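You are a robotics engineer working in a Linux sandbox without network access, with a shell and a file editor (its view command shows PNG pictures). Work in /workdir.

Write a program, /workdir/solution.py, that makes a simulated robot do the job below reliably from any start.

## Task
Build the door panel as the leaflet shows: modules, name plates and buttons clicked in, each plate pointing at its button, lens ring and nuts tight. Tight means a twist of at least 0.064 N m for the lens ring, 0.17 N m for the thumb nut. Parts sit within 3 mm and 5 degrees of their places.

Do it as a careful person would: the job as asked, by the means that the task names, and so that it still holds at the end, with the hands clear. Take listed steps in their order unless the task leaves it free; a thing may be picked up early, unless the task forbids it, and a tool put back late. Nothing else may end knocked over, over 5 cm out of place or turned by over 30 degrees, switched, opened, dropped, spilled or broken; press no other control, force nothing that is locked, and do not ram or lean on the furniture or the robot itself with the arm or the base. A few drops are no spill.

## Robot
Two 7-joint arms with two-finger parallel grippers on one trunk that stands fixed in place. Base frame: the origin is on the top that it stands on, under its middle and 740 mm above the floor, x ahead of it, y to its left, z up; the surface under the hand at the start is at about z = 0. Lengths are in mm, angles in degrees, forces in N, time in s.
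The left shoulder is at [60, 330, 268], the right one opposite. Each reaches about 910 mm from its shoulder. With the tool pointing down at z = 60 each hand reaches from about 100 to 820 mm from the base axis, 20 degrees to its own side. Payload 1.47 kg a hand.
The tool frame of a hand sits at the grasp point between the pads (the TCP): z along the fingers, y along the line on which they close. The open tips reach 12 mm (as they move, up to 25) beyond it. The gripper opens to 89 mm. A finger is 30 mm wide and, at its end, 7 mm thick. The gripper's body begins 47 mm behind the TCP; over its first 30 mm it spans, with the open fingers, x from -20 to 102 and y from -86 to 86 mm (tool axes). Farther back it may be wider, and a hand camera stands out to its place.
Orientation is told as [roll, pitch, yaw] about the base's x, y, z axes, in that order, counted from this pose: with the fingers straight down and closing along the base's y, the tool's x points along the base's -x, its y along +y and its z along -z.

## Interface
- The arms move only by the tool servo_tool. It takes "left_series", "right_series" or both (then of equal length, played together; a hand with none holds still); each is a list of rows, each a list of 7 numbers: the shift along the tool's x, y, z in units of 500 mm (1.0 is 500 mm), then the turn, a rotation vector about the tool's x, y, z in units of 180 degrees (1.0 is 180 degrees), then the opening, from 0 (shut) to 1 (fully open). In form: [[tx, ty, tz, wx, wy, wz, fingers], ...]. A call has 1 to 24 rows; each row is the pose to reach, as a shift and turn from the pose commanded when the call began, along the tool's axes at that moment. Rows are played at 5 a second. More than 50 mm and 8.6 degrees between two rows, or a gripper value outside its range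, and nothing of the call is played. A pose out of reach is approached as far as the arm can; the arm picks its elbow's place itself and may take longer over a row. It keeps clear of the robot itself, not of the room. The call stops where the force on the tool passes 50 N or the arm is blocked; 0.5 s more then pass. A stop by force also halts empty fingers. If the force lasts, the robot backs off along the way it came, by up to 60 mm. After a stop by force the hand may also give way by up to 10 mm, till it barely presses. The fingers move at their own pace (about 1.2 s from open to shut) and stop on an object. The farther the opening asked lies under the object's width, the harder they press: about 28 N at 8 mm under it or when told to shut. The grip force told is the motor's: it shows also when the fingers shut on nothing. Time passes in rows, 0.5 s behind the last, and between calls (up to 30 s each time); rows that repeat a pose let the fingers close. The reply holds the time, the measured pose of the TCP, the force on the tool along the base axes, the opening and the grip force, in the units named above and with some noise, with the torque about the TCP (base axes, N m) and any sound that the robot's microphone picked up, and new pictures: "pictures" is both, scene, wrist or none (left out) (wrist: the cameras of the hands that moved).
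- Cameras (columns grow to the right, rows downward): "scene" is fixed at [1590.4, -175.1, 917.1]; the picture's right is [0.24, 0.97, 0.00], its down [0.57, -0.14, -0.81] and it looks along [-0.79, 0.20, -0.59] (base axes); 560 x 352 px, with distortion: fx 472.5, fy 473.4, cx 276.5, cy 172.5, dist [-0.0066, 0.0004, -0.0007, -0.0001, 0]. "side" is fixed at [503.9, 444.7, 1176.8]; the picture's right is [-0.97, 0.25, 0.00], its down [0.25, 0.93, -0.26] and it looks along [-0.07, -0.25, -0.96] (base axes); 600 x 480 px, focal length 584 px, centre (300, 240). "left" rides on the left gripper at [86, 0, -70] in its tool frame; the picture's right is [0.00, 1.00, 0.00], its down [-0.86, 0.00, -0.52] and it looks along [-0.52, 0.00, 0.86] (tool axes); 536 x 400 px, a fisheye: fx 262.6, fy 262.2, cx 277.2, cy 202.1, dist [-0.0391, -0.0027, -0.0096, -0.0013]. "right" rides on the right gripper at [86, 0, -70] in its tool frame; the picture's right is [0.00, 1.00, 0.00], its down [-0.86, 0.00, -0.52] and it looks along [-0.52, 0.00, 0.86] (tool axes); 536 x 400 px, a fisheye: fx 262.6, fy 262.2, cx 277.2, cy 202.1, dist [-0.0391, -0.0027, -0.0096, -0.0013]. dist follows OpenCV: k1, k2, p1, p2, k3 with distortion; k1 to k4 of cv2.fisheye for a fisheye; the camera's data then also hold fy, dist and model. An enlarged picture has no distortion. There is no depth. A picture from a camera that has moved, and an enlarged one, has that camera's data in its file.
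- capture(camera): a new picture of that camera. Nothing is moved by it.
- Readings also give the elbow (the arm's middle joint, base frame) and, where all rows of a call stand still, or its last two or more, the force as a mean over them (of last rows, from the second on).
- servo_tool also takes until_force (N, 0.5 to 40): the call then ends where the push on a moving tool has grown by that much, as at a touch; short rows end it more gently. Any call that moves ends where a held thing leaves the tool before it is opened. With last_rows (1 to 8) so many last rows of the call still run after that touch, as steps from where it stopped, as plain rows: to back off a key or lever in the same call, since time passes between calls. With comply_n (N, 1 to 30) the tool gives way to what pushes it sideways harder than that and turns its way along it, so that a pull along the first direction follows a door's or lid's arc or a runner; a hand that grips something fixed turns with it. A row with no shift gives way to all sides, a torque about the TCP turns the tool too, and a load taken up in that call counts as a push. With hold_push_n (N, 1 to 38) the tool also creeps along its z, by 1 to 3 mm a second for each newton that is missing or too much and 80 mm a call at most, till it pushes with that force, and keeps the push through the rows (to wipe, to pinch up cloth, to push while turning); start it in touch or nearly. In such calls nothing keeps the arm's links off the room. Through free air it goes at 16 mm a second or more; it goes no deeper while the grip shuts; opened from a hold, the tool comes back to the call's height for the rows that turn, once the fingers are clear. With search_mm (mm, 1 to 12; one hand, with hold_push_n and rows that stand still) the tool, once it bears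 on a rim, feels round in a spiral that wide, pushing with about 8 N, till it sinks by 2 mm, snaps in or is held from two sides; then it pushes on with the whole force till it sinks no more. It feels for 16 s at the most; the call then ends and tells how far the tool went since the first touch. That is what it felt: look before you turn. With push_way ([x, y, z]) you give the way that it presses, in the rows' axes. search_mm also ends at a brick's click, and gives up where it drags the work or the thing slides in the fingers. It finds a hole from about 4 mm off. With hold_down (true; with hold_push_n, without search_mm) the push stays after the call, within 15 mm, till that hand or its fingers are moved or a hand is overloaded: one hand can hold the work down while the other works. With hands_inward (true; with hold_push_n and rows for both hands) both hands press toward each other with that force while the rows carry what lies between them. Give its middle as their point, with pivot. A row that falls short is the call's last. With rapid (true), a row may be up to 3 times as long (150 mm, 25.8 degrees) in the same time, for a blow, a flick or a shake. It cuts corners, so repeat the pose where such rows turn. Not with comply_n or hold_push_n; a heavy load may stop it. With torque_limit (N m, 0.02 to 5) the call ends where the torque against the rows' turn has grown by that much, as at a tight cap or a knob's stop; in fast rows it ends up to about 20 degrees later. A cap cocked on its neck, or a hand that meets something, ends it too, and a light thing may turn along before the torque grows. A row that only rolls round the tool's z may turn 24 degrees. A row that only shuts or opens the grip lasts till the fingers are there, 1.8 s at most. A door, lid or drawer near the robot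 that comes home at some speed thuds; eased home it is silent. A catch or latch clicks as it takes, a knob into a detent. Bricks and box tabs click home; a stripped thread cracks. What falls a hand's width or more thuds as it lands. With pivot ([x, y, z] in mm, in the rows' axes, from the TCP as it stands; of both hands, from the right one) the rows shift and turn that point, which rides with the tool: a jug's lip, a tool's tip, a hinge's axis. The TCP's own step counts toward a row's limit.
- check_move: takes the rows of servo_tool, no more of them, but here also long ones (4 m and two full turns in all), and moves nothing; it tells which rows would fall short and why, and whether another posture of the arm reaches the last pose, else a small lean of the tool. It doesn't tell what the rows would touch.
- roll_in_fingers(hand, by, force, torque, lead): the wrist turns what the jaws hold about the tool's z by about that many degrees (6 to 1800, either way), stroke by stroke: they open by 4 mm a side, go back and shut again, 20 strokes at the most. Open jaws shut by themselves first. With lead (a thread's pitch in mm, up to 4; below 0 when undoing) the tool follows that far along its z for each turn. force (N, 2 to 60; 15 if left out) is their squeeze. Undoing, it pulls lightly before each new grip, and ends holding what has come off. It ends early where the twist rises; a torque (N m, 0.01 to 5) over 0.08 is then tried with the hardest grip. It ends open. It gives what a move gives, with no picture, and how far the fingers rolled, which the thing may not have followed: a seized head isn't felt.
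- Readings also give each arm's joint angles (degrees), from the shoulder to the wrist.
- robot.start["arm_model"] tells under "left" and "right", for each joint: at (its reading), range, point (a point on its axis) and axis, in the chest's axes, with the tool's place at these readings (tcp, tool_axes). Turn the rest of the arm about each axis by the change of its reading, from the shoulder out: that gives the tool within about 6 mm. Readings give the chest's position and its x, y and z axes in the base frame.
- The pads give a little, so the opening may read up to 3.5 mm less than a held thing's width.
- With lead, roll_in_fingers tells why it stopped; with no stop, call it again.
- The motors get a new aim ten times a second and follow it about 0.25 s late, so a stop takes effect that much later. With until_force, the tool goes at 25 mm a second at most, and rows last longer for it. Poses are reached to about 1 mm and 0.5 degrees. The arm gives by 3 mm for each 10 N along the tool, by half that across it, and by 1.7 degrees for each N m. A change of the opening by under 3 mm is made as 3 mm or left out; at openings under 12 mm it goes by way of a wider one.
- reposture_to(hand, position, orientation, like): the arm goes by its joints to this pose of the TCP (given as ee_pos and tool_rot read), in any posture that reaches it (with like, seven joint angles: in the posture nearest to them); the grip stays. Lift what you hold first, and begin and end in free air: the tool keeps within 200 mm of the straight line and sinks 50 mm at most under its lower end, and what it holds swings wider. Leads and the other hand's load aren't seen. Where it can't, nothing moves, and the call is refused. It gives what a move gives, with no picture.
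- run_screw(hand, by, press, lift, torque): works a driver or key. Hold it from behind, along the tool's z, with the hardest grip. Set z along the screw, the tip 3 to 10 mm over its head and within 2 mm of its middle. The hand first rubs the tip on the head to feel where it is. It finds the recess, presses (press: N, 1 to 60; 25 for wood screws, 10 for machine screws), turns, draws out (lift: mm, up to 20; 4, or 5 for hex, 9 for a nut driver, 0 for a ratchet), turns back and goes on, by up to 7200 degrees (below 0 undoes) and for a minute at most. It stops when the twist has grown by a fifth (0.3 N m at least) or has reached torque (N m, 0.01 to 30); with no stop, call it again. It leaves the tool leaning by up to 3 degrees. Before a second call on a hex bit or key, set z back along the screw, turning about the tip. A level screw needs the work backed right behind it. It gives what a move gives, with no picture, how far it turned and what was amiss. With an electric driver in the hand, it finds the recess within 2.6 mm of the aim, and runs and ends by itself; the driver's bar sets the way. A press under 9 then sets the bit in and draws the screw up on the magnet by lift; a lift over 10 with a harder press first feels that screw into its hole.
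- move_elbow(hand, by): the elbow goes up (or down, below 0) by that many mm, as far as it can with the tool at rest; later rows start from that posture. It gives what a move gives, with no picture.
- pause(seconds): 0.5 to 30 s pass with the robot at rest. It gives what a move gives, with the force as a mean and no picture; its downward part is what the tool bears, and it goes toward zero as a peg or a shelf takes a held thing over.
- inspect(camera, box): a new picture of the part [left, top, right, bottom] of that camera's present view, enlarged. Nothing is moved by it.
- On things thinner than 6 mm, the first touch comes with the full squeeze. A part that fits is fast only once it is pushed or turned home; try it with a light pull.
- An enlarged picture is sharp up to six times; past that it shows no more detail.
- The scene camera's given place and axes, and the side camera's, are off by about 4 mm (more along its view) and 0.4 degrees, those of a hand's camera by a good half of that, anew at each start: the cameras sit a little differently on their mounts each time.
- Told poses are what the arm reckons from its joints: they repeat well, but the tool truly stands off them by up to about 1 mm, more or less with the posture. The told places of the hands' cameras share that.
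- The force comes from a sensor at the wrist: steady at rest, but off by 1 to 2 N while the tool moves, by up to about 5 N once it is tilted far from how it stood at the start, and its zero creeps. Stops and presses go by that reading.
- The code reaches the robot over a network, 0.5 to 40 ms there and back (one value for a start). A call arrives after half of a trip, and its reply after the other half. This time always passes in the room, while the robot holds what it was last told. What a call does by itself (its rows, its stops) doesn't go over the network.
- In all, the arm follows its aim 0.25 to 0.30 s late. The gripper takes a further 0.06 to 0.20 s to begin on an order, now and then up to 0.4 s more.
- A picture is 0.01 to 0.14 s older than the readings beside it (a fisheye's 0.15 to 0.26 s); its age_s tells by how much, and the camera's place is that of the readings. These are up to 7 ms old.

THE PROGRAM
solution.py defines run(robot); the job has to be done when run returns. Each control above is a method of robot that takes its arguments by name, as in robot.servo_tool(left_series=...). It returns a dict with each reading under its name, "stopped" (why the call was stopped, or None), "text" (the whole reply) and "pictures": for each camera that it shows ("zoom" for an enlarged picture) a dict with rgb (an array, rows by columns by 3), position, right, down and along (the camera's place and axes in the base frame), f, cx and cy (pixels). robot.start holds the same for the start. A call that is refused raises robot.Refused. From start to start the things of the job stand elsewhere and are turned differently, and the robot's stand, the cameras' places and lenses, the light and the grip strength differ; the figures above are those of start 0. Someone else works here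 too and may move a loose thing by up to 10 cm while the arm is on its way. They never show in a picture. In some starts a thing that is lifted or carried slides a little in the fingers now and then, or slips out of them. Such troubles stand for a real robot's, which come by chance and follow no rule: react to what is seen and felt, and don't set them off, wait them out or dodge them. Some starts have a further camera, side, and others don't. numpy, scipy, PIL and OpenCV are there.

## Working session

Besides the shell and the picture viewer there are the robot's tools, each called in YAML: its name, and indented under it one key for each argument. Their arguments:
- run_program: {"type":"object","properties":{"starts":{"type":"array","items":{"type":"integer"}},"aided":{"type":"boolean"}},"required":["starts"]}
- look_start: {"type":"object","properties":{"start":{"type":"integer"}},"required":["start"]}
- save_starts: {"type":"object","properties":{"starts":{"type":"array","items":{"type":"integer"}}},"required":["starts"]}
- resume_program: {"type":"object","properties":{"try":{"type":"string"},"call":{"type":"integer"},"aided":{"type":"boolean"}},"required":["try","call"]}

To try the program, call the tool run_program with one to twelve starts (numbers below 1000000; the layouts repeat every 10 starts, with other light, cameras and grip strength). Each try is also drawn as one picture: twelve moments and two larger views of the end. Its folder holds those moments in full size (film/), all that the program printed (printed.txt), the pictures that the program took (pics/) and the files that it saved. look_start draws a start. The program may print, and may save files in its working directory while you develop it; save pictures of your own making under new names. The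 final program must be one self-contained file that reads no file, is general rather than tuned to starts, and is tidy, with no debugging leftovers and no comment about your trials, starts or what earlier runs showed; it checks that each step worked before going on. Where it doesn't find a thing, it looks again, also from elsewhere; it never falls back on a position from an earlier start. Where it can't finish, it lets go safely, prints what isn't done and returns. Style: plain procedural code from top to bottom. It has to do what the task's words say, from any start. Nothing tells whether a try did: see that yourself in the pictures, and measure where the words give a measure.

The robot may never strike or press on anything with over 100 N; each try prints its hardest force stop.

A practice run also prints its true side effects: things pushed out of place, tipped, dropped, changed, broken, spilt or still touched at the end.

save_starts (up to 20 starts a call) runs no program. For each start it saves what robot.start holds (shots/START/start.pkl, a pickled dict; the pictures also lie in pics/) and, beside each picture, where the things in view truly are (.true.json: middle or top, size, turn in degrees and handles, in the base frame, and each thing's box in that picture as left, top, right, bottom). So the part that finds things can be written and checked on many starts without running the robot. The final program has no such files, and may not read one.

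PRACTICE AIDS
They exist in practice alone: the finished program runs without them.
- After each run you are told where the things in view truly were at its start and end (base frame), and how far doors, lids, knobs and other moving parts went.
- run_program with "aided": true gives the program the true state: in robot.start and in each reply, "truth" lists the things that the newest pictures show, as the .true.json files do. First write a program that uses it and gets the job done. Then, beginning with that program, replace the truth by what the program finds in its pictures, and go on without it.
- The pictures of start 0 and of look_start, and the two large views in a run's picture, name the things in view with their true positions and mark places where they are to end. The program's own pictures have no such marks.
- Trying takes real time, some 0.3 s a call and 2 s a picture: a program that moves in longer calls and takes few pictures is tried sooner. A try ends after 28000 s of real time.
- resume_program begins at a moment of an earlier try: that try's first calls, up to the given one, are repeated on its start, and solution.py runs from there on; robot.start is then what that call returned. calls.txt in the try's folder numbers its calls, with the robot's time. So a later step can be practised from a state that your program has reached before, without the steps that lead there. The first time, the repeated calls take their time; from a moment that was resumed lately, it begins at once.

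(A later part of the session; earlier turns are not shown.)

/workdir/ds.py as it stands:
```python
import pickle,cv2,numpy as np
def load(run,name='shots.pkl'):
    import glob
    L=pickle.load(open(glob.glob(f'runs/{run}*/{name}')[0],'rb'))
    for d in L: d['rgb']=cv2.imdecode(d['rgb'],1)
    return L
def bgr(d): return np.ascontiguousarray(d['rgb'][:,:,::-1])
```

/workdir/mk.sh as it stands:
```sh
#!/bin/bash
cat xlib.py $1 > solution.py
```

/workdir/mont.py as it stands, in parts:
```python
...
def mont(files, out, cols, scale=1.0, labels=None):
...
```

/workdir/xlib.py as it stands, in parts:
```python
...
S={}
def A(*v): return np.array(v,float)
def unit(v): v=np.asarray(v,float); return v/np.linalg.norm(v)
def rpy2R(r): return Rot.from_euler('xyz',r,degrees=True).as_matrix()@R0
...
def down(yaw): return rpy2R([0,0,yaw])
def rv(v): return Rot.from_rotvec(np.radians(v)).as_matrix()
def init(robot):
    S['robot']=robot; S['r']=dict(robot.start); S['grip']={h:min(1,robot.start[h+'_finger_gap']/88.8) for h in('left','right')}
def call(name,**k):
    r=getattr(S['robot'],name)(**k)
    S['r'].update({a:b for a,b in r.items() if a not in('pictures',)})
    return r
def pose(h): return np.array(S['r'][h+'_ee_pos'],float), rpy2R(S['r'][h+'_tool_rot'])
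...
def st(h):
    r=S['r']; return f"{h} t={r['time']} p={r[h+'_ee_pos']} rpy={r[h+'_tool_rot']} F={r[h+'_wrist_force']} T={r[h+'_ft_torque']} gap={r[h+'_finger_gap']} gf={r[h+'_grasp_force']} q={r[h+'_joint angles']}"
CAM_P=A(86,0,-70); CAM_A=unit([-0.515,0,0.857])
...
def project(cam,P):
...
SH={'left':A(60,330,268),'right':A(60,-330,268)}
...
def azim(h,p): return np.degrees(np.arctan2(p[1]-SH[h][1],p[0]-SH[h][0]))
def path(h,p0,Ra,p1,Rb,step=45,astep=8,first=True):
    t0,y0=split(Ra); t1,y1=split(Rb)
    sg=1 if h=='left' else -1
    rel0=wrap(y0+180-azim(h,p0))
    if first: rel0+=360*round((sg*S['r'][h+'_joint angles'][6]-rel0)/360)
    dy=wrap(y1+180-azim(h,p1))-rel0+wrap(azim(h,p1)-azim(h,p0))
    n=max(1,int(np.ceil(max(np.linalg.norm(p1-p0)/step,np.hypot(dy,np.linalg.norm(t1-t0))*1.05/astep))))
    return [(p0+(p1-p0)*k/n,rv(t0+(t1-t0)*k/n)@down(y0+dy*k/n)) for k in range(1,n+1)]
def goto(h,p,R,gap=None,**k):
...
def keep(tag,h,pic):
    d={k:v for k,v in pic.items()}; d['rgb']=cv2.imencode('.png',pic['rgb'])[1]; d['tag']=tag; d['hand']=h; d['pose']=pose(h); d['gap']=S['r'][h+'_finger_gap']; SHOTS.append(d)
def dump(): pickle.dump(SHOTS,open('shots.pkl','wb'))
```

View /workdir/v/a.png

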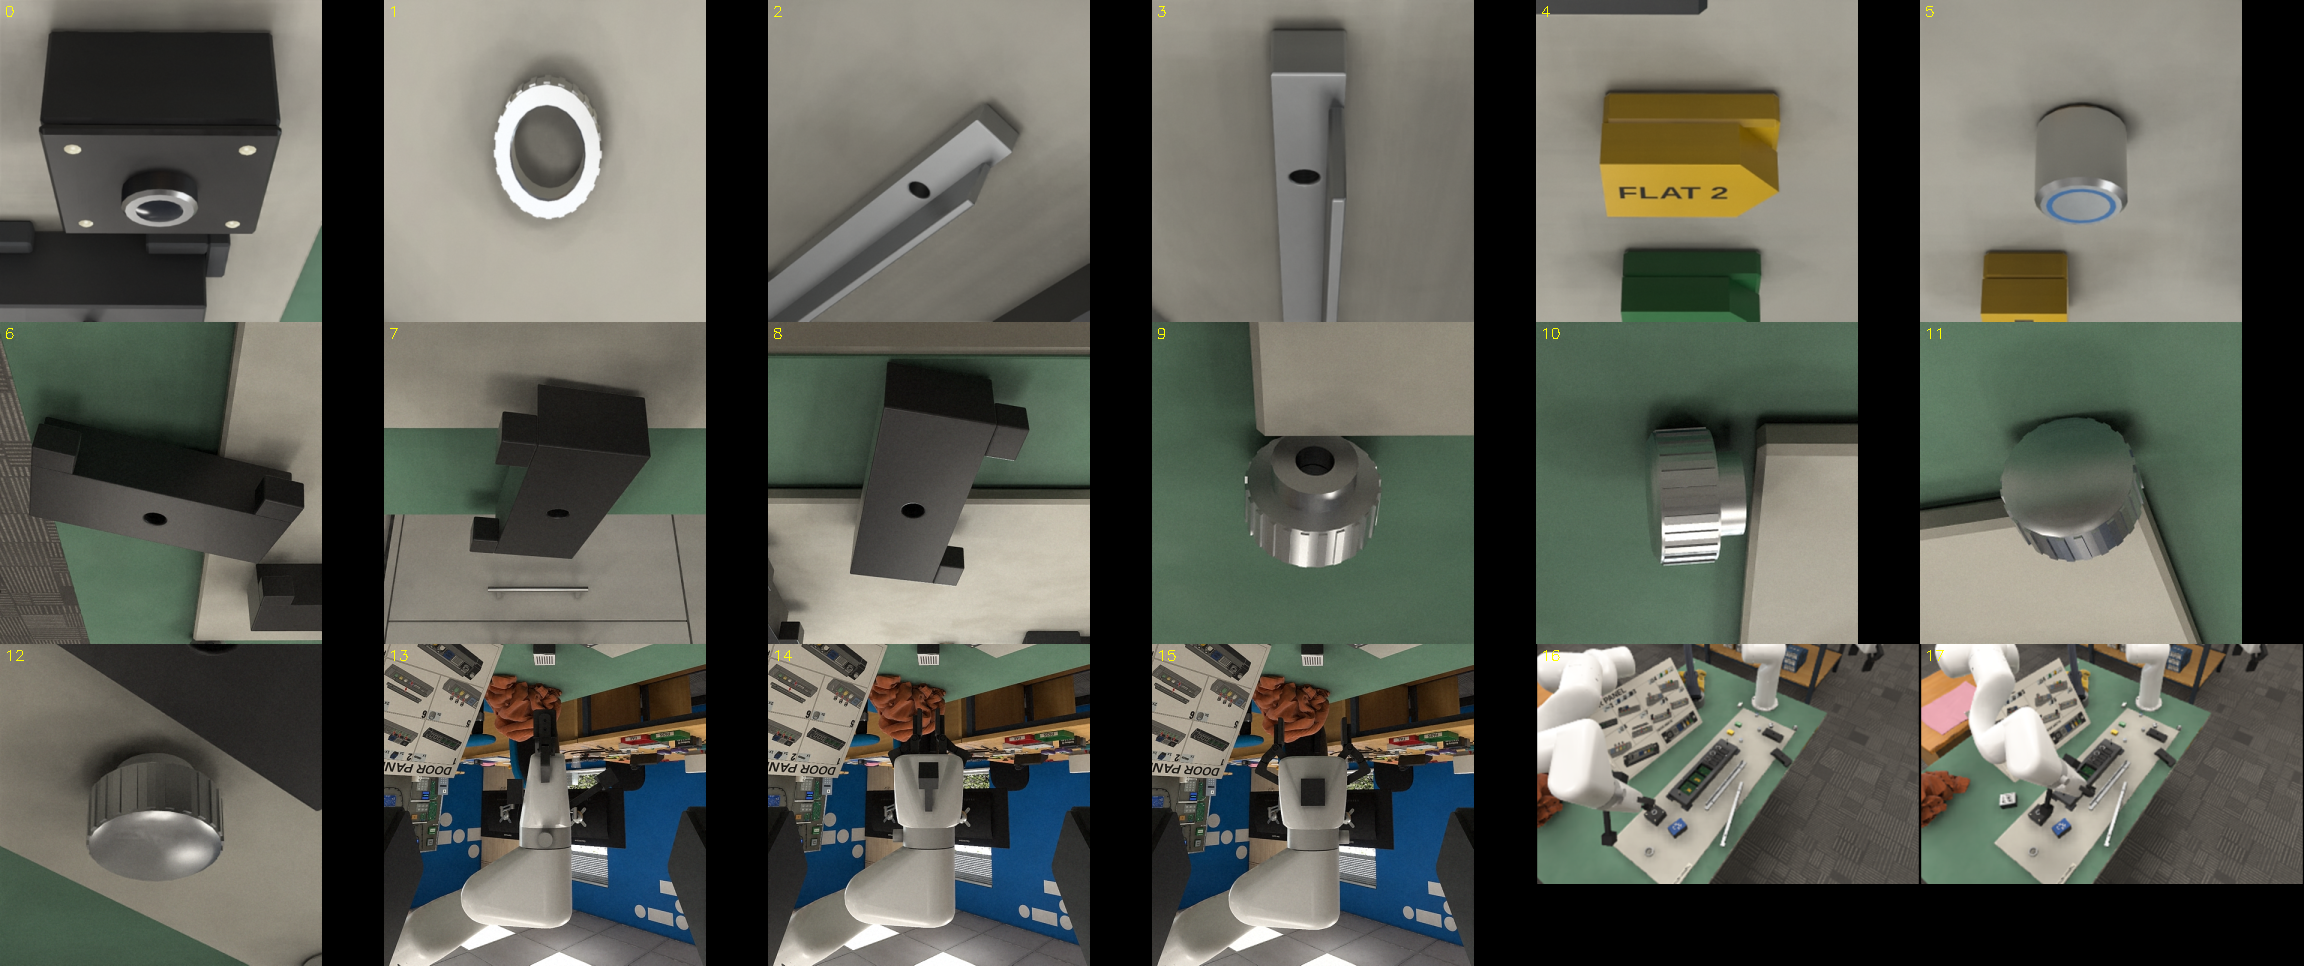

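```bash
cd /workdir
cat > e6.py <<'E'
import time
def run(robot):
    init(robot); t0=time.time()
    PARK={'left':A(150,680,380),'right':A(150,-680,380)}
    def park(h): goto(h,PARK[h],down(azim(h,PARK[h])+180))
    for h in SH: goto(h,pose(h)[0]*A(1,1,0)+A(0,0,400),pose(h)[1])
    park('left')
    for h,spots in (('right',((420,20),(620,30),(560,-140),(730,-170),(690,-380),(510,-330))),('left',((290,500),(420,350),(510,180),(300,300),(310,130),(160,110)))):
        for x,y in spots:
            R=down(azim(h,(x,y))+180)@rv([0,18,0]); p=A(x,y,500)-R@CAM_P
            r=goto(h,p,R); call('pause',seconds=0.5); print(p.round(),st(h))
            keep('survey',h,call('inspect',camera=h,box=[142,15,412,285])['pictures']['zoom'])
        if h=='right': park(h)
    dump(); print(time.time()-t0)
E
./mk.sh e6.py
```

```text
(no output)
```

run_program:
  starts: [21,25]

```text
start 21: the program ran to its end; ended at 46 s after 40 calls; force stops 0; side effects: panel leaflet is still touched; picture: runs/009_start21/film.png
truly, at the start (base frame, mm): side rail middle [494.0, 70.0, 23.0], turned 135.0 degrees; end block middle [410.0, 304.0, 16.0], turned 123.0 degrees; side rail middle [610.0, 72.0, 23.0], turned -26.0 degrees; end block middle [291.0, 303.0, 18.0], turned 135.0 degrees; camera module middle [580.0, -191.0, 26.0], turned 135.0 degrees; speaker module middle [500.0, -300.0, 15.0], turned 2.0 degrees; reader module middle [641.0, -119.0, 23.0], turned -149.0 degrees; lens ring middle [701.0, -214.0, 14.0], turned -59.0 degrees; white name plate middle [65.0, 210.0, 9.0], turned 65.0 degrees; call button middle [290.0, 167.0, 16.0], turned 42.0 degrees; yellow name plate middle [237.0, 131.0, 16.0], turned 135.0 degrees; call button middle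 [242.0, 257.0, 16.0], turned -54.0 degrees; green name plate middle [194.0, 173.0, 16.0], turned 135.0 degrees; call button middle [151.0, 269.0, 16.0], turned -112.0 degrees; thumb nut middle [228.0, 313.0, 16.0], turned -117.0 degrees; thumb nut middle [258.0, 415.0, 11.0], turned -141.0 degrees
truly, at the end (base frame, mm): side rail middle [494.0, 70.0, 23.0], turned 135.0 degrees; end block middle [410.0, 304.0, 16.0], turned 123.0 degrees; side rail middle [610.0, 72.0, 23.0], turned -26.0 degrees; end block middle [291.0, 303.0, 18.0], turned 135.0 degrees; camera module middle [580.0, -191.0, 26.0], turned 135.0 degrees; speaker module middle [500.0, -300.0, 15.0], turned 2.0 degrees; reader module middle [641.0, -119.0, 23.0], turned -149.0 degrees; lens ring middle [701.0, -214.0, 14.0], turned -59.0 degrees; white name plate middle [65.0, 210.0, 9.0], turned 65.0 degrees; call button middle [290.0, 167.0, 16.0], turned 42.0 degrees; yellow name plate middle [237.0, 131.0, 16.0], turned 135.0 degrees; call button middle [242.0, 257.0, 16.0], turned -54.0 degrees; green name plate middle [194.0, 173.0, 16.0], turned 135.0 degrees; call button middle [151.0, 269.0, 16.0], turned -112.0 degrees; thumb nut middle [228.0, 313.0, 16.0], turned -117.0 degrees; thumb nut middle [258.0, 415.0, 11.0], turned -141.0 degrees
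[377. -22. 407.] right t=11.4 p=[377.8, -22.4, 406.5] rpy=[0.2, 18.1, -135.9] F=[-0.4, -0.8, -0.3] T=[0.1, -0.09, 0.01] gap=88.7 gf=0.1 q=[7.8, -24.0, 28.1, 113.6, 14.4, 70.1, -11.4]
[569.  -3. 407.] right t=14.4 p=[569.0, -2.0, 405.9] rpy=[-0.3, 17.8, -147.4] F=[-0.2, -0.4, -0.4] T=[0.05, -0.06, 0.0] gap=88.7 gf=0.1 q=[6.4, 14.4, 32.1, 77.7, -8.9, 72.3, 5.2]
[ 504. -161.  407.] right t=17.0 p=[503.8, -161.8, 407.3] rpy=[-0.1, 18.3, -158.9] F=[-0.3, -0.2, -0.9] T=[0.02, -0.09, 0.01] gap=88.7 gf=0.0 q=[-4.7, -15.7, 21.3, 108.4, 7.6, 68.0, -6.0]
[ 671. -184.  407.] right t=19.7 p=[671.3, -184.4, 407.0] rpy=[0.4, 18.0, -166.5] F=[-0.3, 0.1, -1.0] T=[-0.01, -0.08, -0.01] gap=88.7 gf=0.0 q=[-2.9, 18.9, 21.9, 70.4, -8.7, 74.0, 4.5]
[ 630. -375.  407.] right t=22.7 p=[629.9, -374.7, 406.5] rpy=[0.0, 17.9, 175.4] F=[-0.1, 0.0, -0.9] T=[-0.02, -0.08, 0.0] gap=88.7 gf=0.0 q=[-16.4, 5.1, 12.7, 87.5, -1.4, 69.6, 1.0]
[ 450. -330.  407.] right t=25.6 p=[449.8, -330.2, 406.7] rpy=[-0.1, 18.0, -180.0] F=[0.4, 0.0, -0.8] T=[-0.01, 0.0, -0.01] gap=88.7 gf=0.1 q=[-16.8, -31.2, 11.7, 121.4, 8.4, 71.4, -7.2]
[242. 464. 407.] left t=31.9 p=[242.1, 464.5, 406.2] rpy=[-0.3, 18.0, -143.7] F=[-0.1, 0.1, 0.0] T=[-0.01, -0.01, 0.0] gap=88.7 gf=0.1 q=[-23.2, -62.1, -4.8, 136.4, -7.7, 87.8, 9.4]
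[360. 347. 407.] left t=34.8 p=[359.6, 346.7, 407.2] rpy=[0.1, 18.0, -176.6] F=[0.1, -0.1, 0.1] T=[0.0, 0.01, 0.03] gap=88.7 gf=0.1 q=[-6.6, -47.5, 1.8, 131.3, 2.0, 78.3, -1.9]
[453. 199. 407.] left t=37.5 p=[452.9, 199.0, 407.7] rpy=[-0.1, 18.3, 161.6] F=[0.1, -0.1, -0.1] T=[-0.02, -0.01, 0.03] gap=88.7 gf=0.1 q=[3.0, -26.6, 11.6, 118.1, 6.8, 69.8, -5.5]
[240. 307. 407.] left t=40.5 p=[240.9, 307.9, 407.0] rpy=[-0.1, 17.9, 172.6] F=[-0.3, -0.1, 0.1] T=[0.02, -0.06, 0.04] gap=88.7 gf=0.1 q=[0.1, -69.4, 1.8, 137.7, 3.5, 93.9, -5.6]
[263. 168. 407.] left t=43.3 p=[262.6, 167.8, 407.4] rpy=[0.1, 18.0, 141.3] F=[-0.1, 0.1, 0.3] T=[-0.04, -0.04, 0.02] gap=88.7 gf=0.0 q=[14.5, -57.0, 10.6, 133.9, 14.2, 85.3, -16.1]
[135. 165. 407.] left t=45.9 p=[135.5, 164.7, 406.8] rpy=[0.0, 18.0, 114.7] F=[0.1, 0.0, 0.3] T=[0.0, -0.01, 0.03] gap=88.7 gf=0.1 q=[28.3, -72.2, 9.0, 136.8, 18.5, 99.1, -27.5]
40.75209975242615

start 25: the program ran to its end; ended at 46 s after 40 calls; force stops 0; side effects: none; picture: runs/009_start25/film.png
truly, at the start (base frame, mm): side rail middle [421.0, 149.0, 23.0], turned -54.0 degrees; end block middle [441.0, 266.0, 16.0], turned 133.0 degrees; side rail middle [541.0, 124.0, 23.0], turned -40.0 degrees; end block middle [212.0, 454.0, 10.0], turned 86.0 degrees; camera module middle [531.0, -320.0, 18.0], turned 139.0 degrees; speaker module middle [684.0, -264.0, 23.0], turned -127.0 degrees; reader module middle [662.0, -113.0, 23.0], turned 132.0 degrees; lens ring middle [728.0, -177.0, 14.0], turned 135.0 degrees; white name plate middle [126.0, 209.0, 16.0], turned 32.0 degrees; call button middle [285.0, 230.0, 16.0], turned -9.0 degrees; yellow name plate middle [237.0, 131.0, 16.0], turned 135.0 degrees; call button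 middle [240.0, 219.0, 16.0], turned 135.0 degrees; green name plate middle [165.0, 185.0, 16.0], turned -68.0 degrees; call button middle [223.0, 266.0, 16.0], turned 148.0 degrees; thumb nut middle [223.0, 329.0, 16.0], turned 135.0 degrees; thumb nut middle [308.0, 420.0, 8.0], turned -113.0 degrees
truly, at the end (base frame, mm): side rail middle [421.0, 149.0, 23.0], turned -54.0 degrees; end block middle [441.0, 266.0, 16.0], turned 133.0 degrees; side rail middle [541.0, 124.0, 23.0], turned -40.0 degrees; end block middle [212.0, 454.0, 10.0], turned 86.0 degrees; camera module middle [531.0, -320.0, 18.0], turned 139.0 degrees; speaker module middle [684.0, -264.0, 23.0], turned -127.0 degrees; reader module middle [662.0, -113.0, 23.0], turned 132.0 degrees; lens ring middle [728.0, -177.0, 14.0], turned 135.0 degrees; white name plate middle [126.0, 209.0, 16.0], turned 32.0 degrees; call button middle [285.0, 230.0, 16.0], turned -9.0 degrees; yellow name plate middle [237.0, 131.0, 16.0], turned 135.0 degrees; call button middle [240.0, 219.0, 16.0], turned 135.0 degrees; green name plate middle [165.0, 185.0, 16.0], turned -68.0 degrees; call button middle [223.0, 266.0, 16.0], turned 148.0 degrees; thumb nut middle [223.0, 329.0, 16.0], turned 135.0 degrees; thumb nut middle [308.0, 420.0, 8.0], turned -113.0 degrees
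[377. -22. 407.] right t=11.4 p=[377.2, -21.8, 407.0] rpy=[0.2, 17.9, -135.7] F=[0.1, 0.2, 0.1] T=[-0.03, 0.02, 0.0] gap=88.7 gf=0.1 q=[36.5, -20.4, 6.1, 113.6, 2.7, 68.8, -2.3]
[569.  -3. 407.] right t=14.4 p=[569.1, -2.9, 406.7] rpy=[-0.3, 18.2, -147.4] F=[-0.2, 0.1, 0.3] T=[-0.02, -0.02, -0.01] gap=88.7 gf=0.1 q=[30.6, 12.1, 2.4, 78.5, -0.3, 71.3, 0.2]
[ 504. -161.  407.] right t=17.0 p=[503.3, -161.3, 406.8] rpy=[0.2, 17.9, -159.2] F=[-0.2, 0.1, 0.1] T=[-0.02, -0.03, -0.01] gap=88.7 gf=0.0 q=[24.0, -14.2, -2.6, 108.2, -1.1, 68.1, 0.8]
[ 671. -184.  407.] right t=19.8 p=[671.7, -183.9, 406.7] rpy=[0.0, 18.0, -166.3] F=[0.2, 0.2, -0.1] T=[-0.02, 0.03, -0.01] gap=88.7 gf=0.1 q=[18.5, 18.1, -6.7, 70.3, 2.5, 73.7, -1.6]
[ 630. -375.  407.] right t=22.7 p=[629.6, -375.1, 406.9] rpy=[-0.2, 18.0, 175.1] F=[0.3, 0.0, -0.1] T=[-0.01, 0.04, 0.0] gap=88.7 gf=0.1 q=[8.9, 5.1, -14.4, 87.5, 1.6, 69.6, -0.6]
[ 450. -330.  407.] right t=25.5 p=[450.2, -330.4, 406.9] rpy=[0.1, 18.0, -179.9] F=[0.0, 0.3, 0.0] T=[-0.04, 0.01, -0.02] gap=88.7 gf=0.1 q=[14.4, -31.0, -10.2, 121.4, -7.1, 71.2, 6.0]
[242. 464. 407.] left t=31.7 p=[241.1, 464.7, 406.9] rpy=[0.0, 17.6, -143.7] F=[-0.3, -0.2, 0.0] T=[0.0, -0.06, 0.0] gap=88.7 gf=0.0 q=[-24.4, -61.7, -4.7, 136.0, -6.8, 88.2, 8.1]
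[360. 347. 407.] left t=34.5 p=[359.4, 345.9, 407.3] rpy=[-0.4, 18.3, -177.0] F=[-0.2, -0.3, 0.0] T=[0.01, -0.04, 0.01] gap=88.7 gf=0.0 q=[-7.9, -47.9, 2.8, 131.6, 2.6, 78.0, -2.7]
[453. 199. 407.] left t=37.3 p=[453.1, 199.2, 406.8] rpy=[0.1, 17.9, 161.8] F=[-0.3, -0.1, 0.2] T=[0.01, -0.04, 0.0] gap=88.7 gf=0.0 q=[1.5, -26.4, 12.6, 117.9, 7.5, 70.2, -6.0]
[240. 307. 407.] left t=40.4 p=[240.7, 308.2, 406.6] rpy=[0.1, 18.2, 172.8] F=[0.0, -0.4, 0.1] T=[0.05, -0.01, 0.02] gap=88.7 gf=0.1 q=[-1.0, -69.8, 2.0, 138.0, 4.2, 93.8, -6.3]
[263. 168. 407.] left t=43.2 p=[262.7, 167.5, 406.8] rpy=[0.2, 18.0, 141.3] F=[0.2, -0.1, 0.3] T=[0.02, 0.01, 0.0] gap=88.7 gf=0.1 q=[13.5, -57.2, 11.1, 134.0, 14.9, 85.4, -16.7]
[135. 165. 407.] left t=45.9 p=[135.2, 165.4, 406.9] rpy=[0.2, 18.1, 114.4] F=[0.4, -0.1, -0.1] T=[0.02, 0.04, -0.02] gap=88.7 gf=0.0 q=[27.5, -72.4, 8.8, 136.7, 18.9, 99.5, -28.5]
35.41852831840515
```

```bash
cd /workdir; python3 - <<'E'
from ds import *; from mont import mont
L=load('009')+load('010')
mont([bgr(d) for d in L],'v/a.png',6,0.6,list(range(30)))
print([round(d['f']) for d in L])
E
```

```text
Traceback (most recent call last):
  File "<stdin>", line 2, in <module>
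  File "/workdir/ds.py", line 4, in load
    L=pickle.load(open(glob.glob(f'runs/{run}*/{name}')[0],'rb'))
                       ~~~~~~~~~~~~~~~~~~~~~~~~~~~~~~~~^^^
IndexError: list index out of range
```

View /workdir/v/a.png

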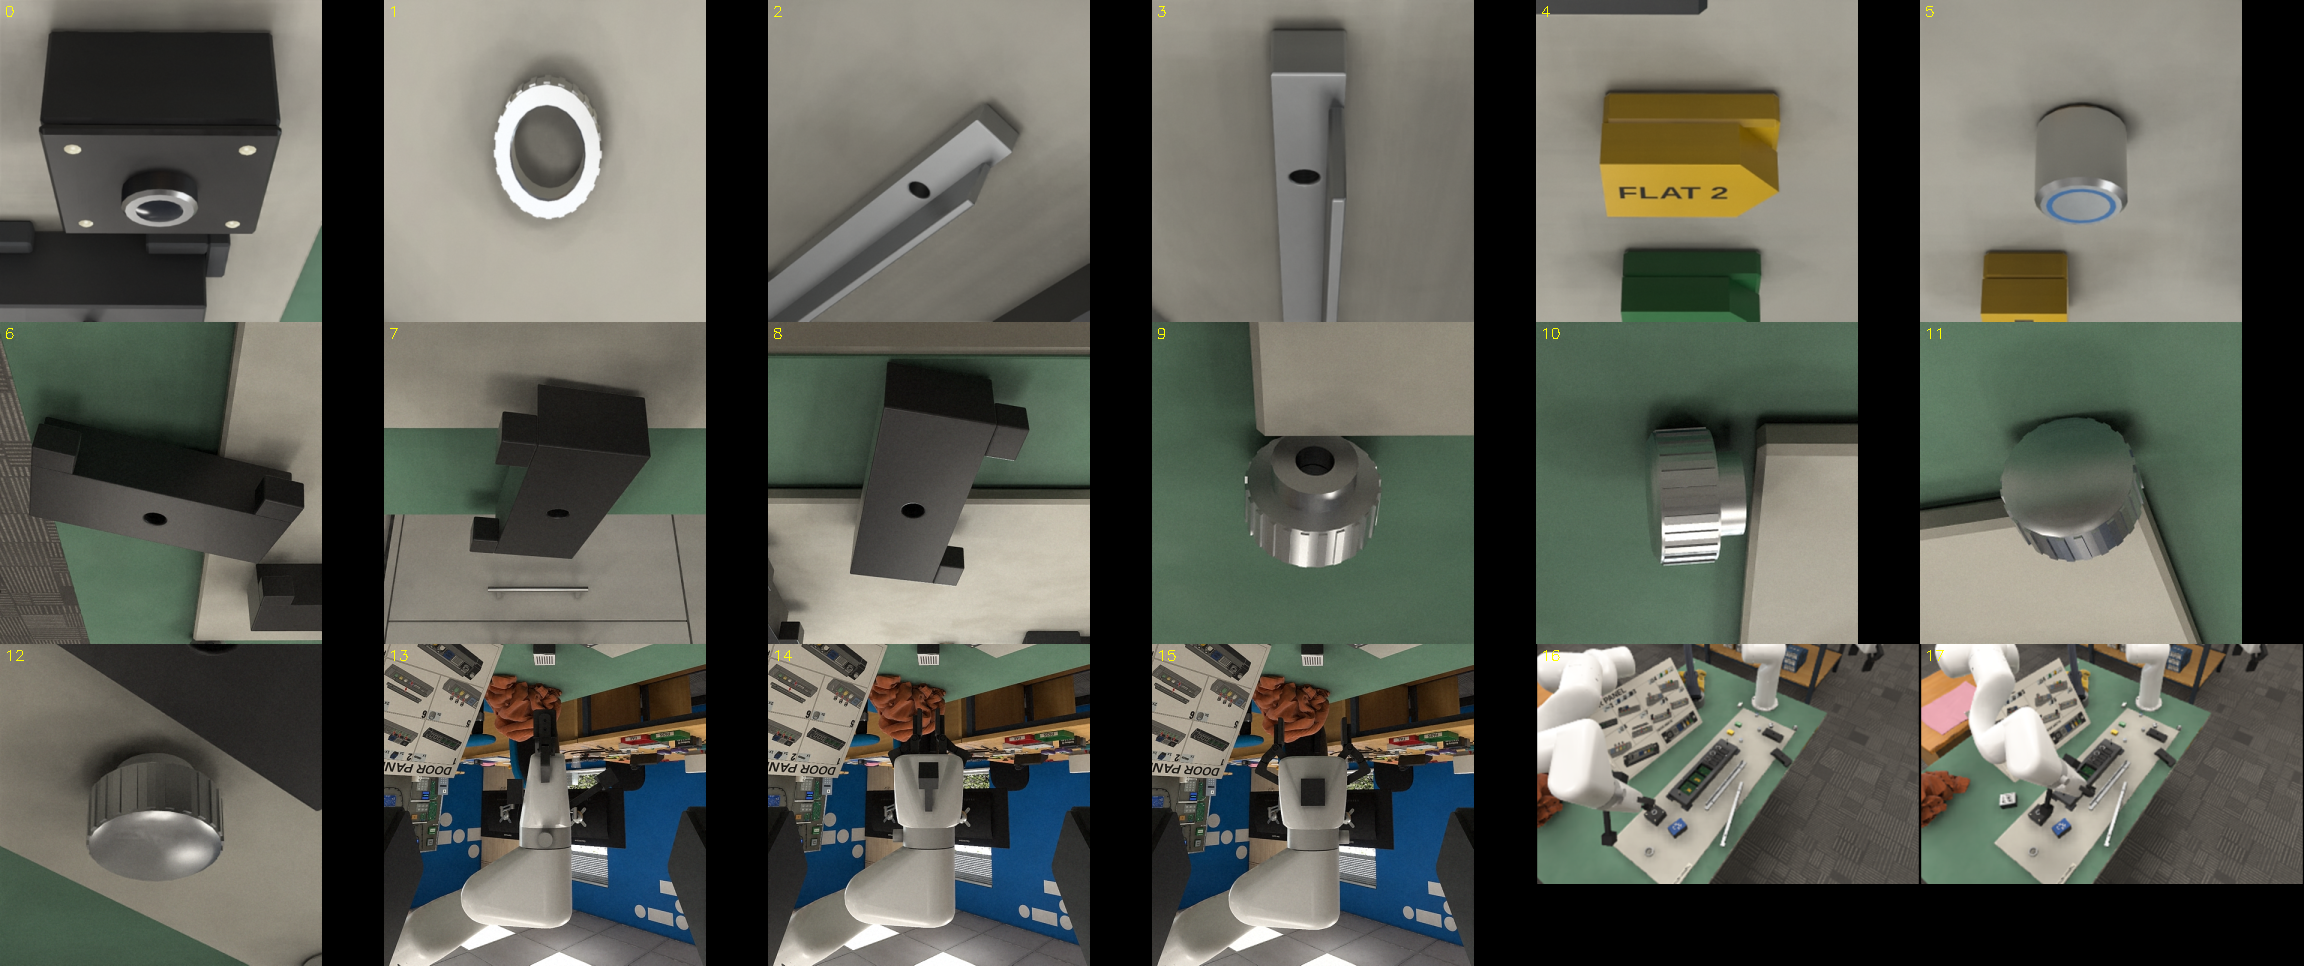

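```bash
cd /workdir && python3 - <<'E'
from ds import *; from mont import mont
L=load('009_start21')+load('009_start25')
mont([bgr(d) for d in L],'v/a.png',6,0.6,list(range(30)))
print([round(d['f']) for d in L])
E
```

```text
[351, 351, 351, 351, 351, 351, 351, 351, 351, 351, 351, 351, 351, 351, 351, 351, 351, 351, 351, 351, 351, 351, 351, 351]
```

View /workdir/v/a.png

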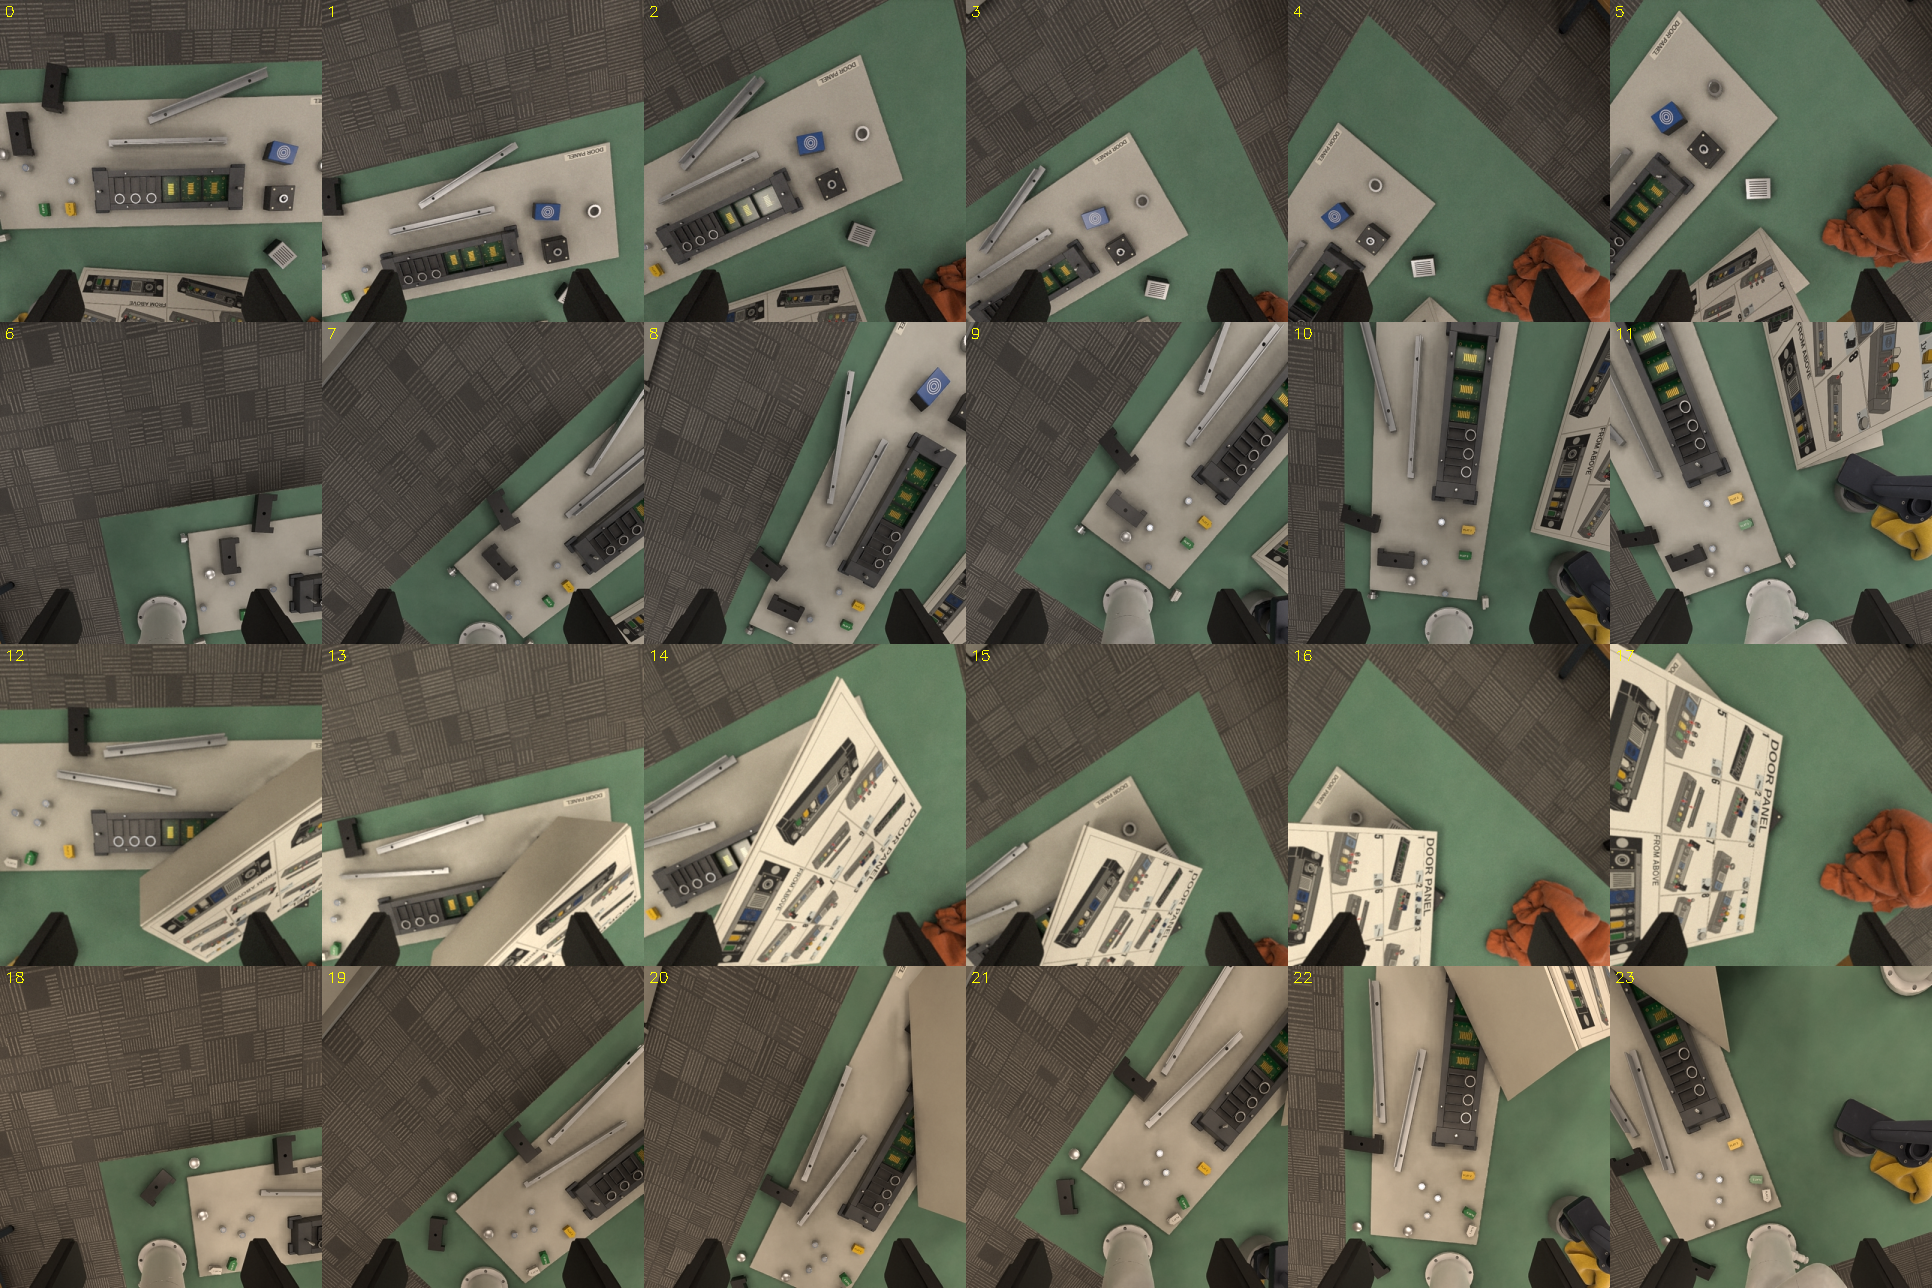

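View /workdir/runs/009_start21/film.png

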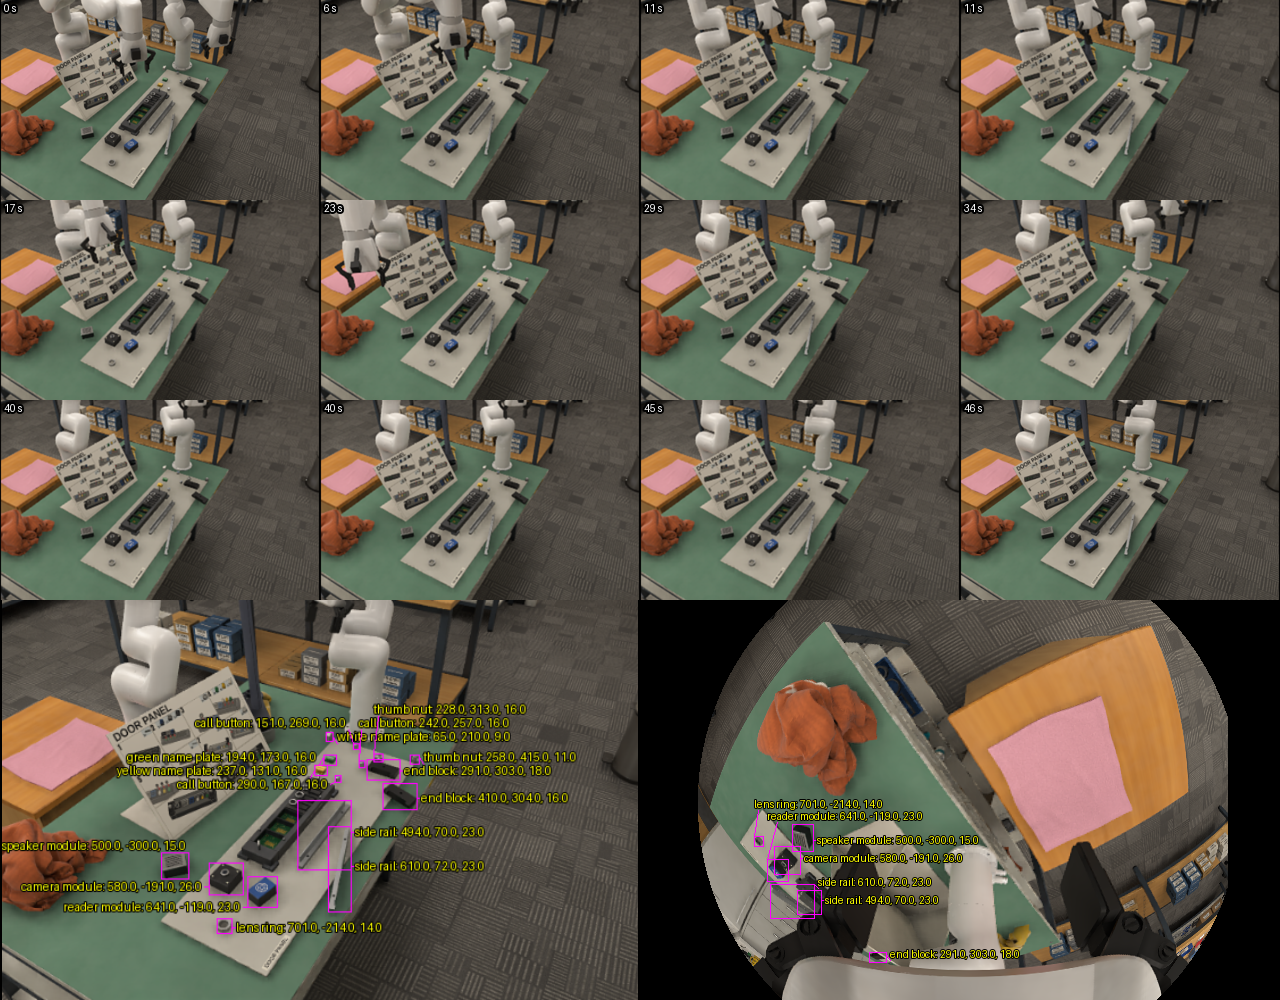

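```bash
cd /workdir && cat > tri.py <<'E'
from ds import *; from xlib import *
from scipy.optimize import least_squares
def tri(obs):
    s=least_squares(lambda x:np.concatenate([project(c,x)[0]-uv for c,uv in obs]),A(400,0,100)); return s.x,np.abs(s.fun).max()
if __name__=='__main__':
    L=load('009_start21')+load('009_start25')
    def o(u,v): return L[int(v//322)*6+int(u//322)],np.array([(u%322+.5)/.6-.5,(v%322+.5)/.6-.5])
    P={}
    for k,l in dict(TL=[(921,803),(1203,868),(1437,831),(1782,735)],BL=[(838,678),(1085,826),(630,824)],BR=[(141,924),(1577,1049)],RR=[(139,877),(1507,1100),(1728,1051),(919,1206)],RL=[(555,817),(862,700)],
      nBL=[(847,266),(1431,298),(1762,228)],nBR=[(83,267),(1252,556),(1531,531),(1797,468)],nRR=[(1883,443)],nRL=[(1808,280)]).items():
        if len(l)>1: P[k],e=tri([o(*x) for x in l]); print(k,P[k].round(),e.round(1))
        else:
            c,uv=o(*l[0]); d=c['along']+c['right']*(uv[0]-c['cx'])/c['f']+c['down']*(uv[1]-c['cy'])/c['f']; P[k]=c['position']-d*(c['position'][2]-3)/d[2]; print(k,P[k].round())
    for a,b in (('TL','BL'),('BL','BR'),('BR','RR'),('nBL','nBR'),('nBL','nRL'),('nBR','nRR')): print(a,b,np.linalg.norm(P[a]-P[b]).round())
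    print(np.degrees(np.arccos(unit(P['TL']-P['BL'])@unit(P['RR']-P['BR']))))
E
python3 tri.py
```

```text
TL [ 688. -351.   39.] 4.7
BL [ 720. -118.  231.] 2.4
BR [307. -52. 230.] 2.3
RR [312. -23.  43.] 2.5
RL [ 806. -133.  -39.] 46.1
nBL [ 410. -309.    8.] 2.9
nBR [144.  16.   7.] 2.2
nRR [  -3. -111.    3.]
nRL [ 272. -424.    3.]
TL BL 303.0
BL BR 419.0
BR RR 189.0
nBL nBR 420.0
nBL nRL 180.0
nBR nRR 194.0
59.99425273050392
```

```bash
cd /workdir
cat > kin.py <<'E'
import pickle,re,numpy as np
from xlib import *
def model(start,h):
    m=start['arm_model'][h]; return dict(at=np.array(m['at']),P=np.array(m['point'])+start['chest position'],Ax=np.array(m['axis']),tcp=np.array(m['tcp'])+start['chest position'],R=np.array(m['tool_axes']).T,rng=np.array(m['range']))
def fk(m,q):
    R=np.eye(3); t=np.zeros(3); P=[];Ax=[]
    for p,a,d in zip(m['P'],m['Ax'],q-m['at']):
        P.append(R@p+t); Ax.append(R@a); Q=rv(a*d); t=t+R@(p-Q@p); R=R@Q
    return R@m['tcp']+t,R@m['R'],np.array(P),np.array(Ax)
def ik(m,q,p,R,W=np.ones(7)):
    for _ in range(30):
        x,Q,P,Ax=fk(m,q); e=np.r_[p-x,300*Rot.from_matrix(R@Q.T).as_rotvec()]
        if np.abs(e).max()<.05: break
        J=np.vstack([np.cross(Ax,x-P).T,300*Ax.T])
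        q=q+np.degrees(W*(J.T@np.linalg.solve((J*W)@J.T+25*np.eye(6),e)))
    return q
if __name__=='__main__':
    st0=pickle.load(open('shots/1/start.pkl','rb'))
    import glob
    for run in('009_start21','007_start1','008_start1'):
      last={}
      for l in open(f'runs/{run}/printed.txt'):
        g=re.search(r'(left|right) t=\S+ p=(\[.*?\]) rpy=(\[.*?\]).*q=(\[.*?\])',l)
        if not g: continue
        h=g[1]; p,R,q=np.array(eval(g[2])),rpy2R(eval(g[3])),np.array(eval(g[4])); m=model(st0,h)
        x,Q,P,Ax=fk(m,q)
        if h in last:
            p0,Ra,q0=last[h]; S['r']={h+'_joint angles':q0}
            for pp,RR in path(h,p0,Ra,p,R,20,4): q0=ik(m,q0,pp,RR)
            print(h,(x-p).round(1),q,(q0-q).round(1))
        last[h]=p,R,q
      break
    for h in SH:
        m=model(st0,h); print(fk(m,np.zeros(7)))
E
python3 kin.py
```

```text
right [ 0.3  0.3 -0.2] [ 6.4 14.4 32.1 77.7 -8.9 72.3  5.2] [-0.9  0.   1.   0.1 -0.3 -0.   0.2]
right [0.2 0.1 0.3] [ -4.7 -15.7  21.3 108.4   7.6  68.   -6. ] [-0.8 -0.1  0.6 -0.   0.3  0.1 -0.3]
right [ 0.5 -0.1 -0.3] [-2.9 18.9 21.9 70.4 -8.7 74.   4.5] [-0.5  0.   0.7 -0.  -0.3  0.1  0.1]
right [-0.1 -0.4 -0.2] [-16.4   5.1  12.7  87.5  -1.4  69.6   1. ] [-0.7  0.1  0.9 -0.1 -0.1  0.1  0.1]
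right [ 0.1 -0.2 -0.3] [-16.8 -31.2  11.7 121.4   8.4  71.4  -7.2] [ 2.2  0.2 -1.5 -0.  -1.1 -0.1  0.9]
left [-0.1  0.5 -0.3] [ -6.6 -47.5   1.8 131.3   2.   78.3  -1.9] [-0.2 -0.1  0.2  0.   0.1 -0.1 -0. ]
left [-0.2 -0.5  0.1] [  3.  -26.6  11.6 118.1   6.8  69.8  -5.5] [-0.4 -0.   0.2 -0.   0.2  0.  -0.2]
left [ 0.3  0.5 -0.1] [ 1.000e-01 -6.940e+01  1.800e+00  1.377e+02  3.500e+00  9.390e+01
 -5.600e+00] [ 0.5 -0.  -0.1  0.  -0.2 -0.   0.4]
left [ 0.1  0.6 -0.3] [ 14.5 -57.   10.6 133.9  14.2  85.3 -16.1] [-0.4 -0.1  0.2 -0.   0.3  0.  -0.2]
left [ 0.2 -0.3 -0.4] [ 28.3 -72.2   9.  136.8  18.5  99.1 -27.5] [ 0.4  0.1 -0.1 -0.1 -0.2 -0.   0.3]
(array([ -41.12859318,  330.21935382, 1150.13225337]), array([[-1.00000025e+00, -2.44475017e-04, -1.07430406e-04],
       [ 2.44612286e-04, -1.00000003e+00,  2.57480505e-05],
       [-1.07376704e-04,  2.59317806e-05,  1.00000026e+00]]), array([[  60.        ,  330.1       ,  267.8       ],
       [  60.        ,  330.1       ,  267.8       ],
       [  59.98891018,  330.10432053,  560.7928495 ],
       [ 112.43781809,  330.08424832,  560.83354713],
       [  34.90200179,  330.14276637,  903.39481722],
       [  34.90200179,  330.14276637,  903.39481722],
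       [ -41.11735622,  330.14545649, 1000.33220526]]), array([[ 0.00000000e+00,  0.00000000e+00, -1.00000000e+00],
       [ 6.79209510e-05,  1.00005072e+00,  0.00000000e+00],
       [ 3.25561035e-05,  1.33171134e-05, -9.99991024e-01],
       [ 1.50852893e-04,  1.00003556e+00,  2.11826882e-05],
       [ 4.40323748e-05, -3.22234024e-05, -9.99971958e-01],
       [ 2.27321664e-04,  1.00004779e+00,  2.58513969e-06],
       [ 1.07430406e-04, -2.57480505e-05, -1.00000026e+00]]))
(array([ -41.13501389, -329.94110279, 1150.15603548]), array([[-1.00000177e+00, -1.33402501e-04, -3.91370778e-05],
       [ 1.32703000e-04, -1.00000152e+00, -1.31320078e-05],
       [-4.02553745e-05, -1.15372401e-05,  1.00000074e+00]]), array([[  60.        , -329.9       ,  267.8       ],
       [  60.        , -329.9       ,  267.8       ],
       [  60.00593548, -329.85720189,  560.85250064],
       [ 112.47725936, -329.9572034 ,  560.86551055],
       [  34.96373444, -329.94492692,  903.33958738],
       [  34.96373444, -329.94492692,  903.33958738],
       [ -41.07934284, -329.93436195, 1000.35597922]]), array([[ 0.00000000e+00,  0.00000000e+00,  1.00000000e+00],
       [ 7.07304095e-05,  1.00003425e+00,  0.00000000e+00],
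       [ 1.95267275e-05,  4.18971840e-05,  9.99976344e-01],
       [ 4.39240491e-05,  1.00003652e+00,  3.14411721e-05],
       [-9.12292953e-05, -6.13557425e-05,  1.00002602e+00],
       [ 1.68812842e-04,  9.99957630e-01,  1.91980440e-05],
       [-3.91370778e-05, -1.31320078e-05,  1.00000074e+00]]))
```

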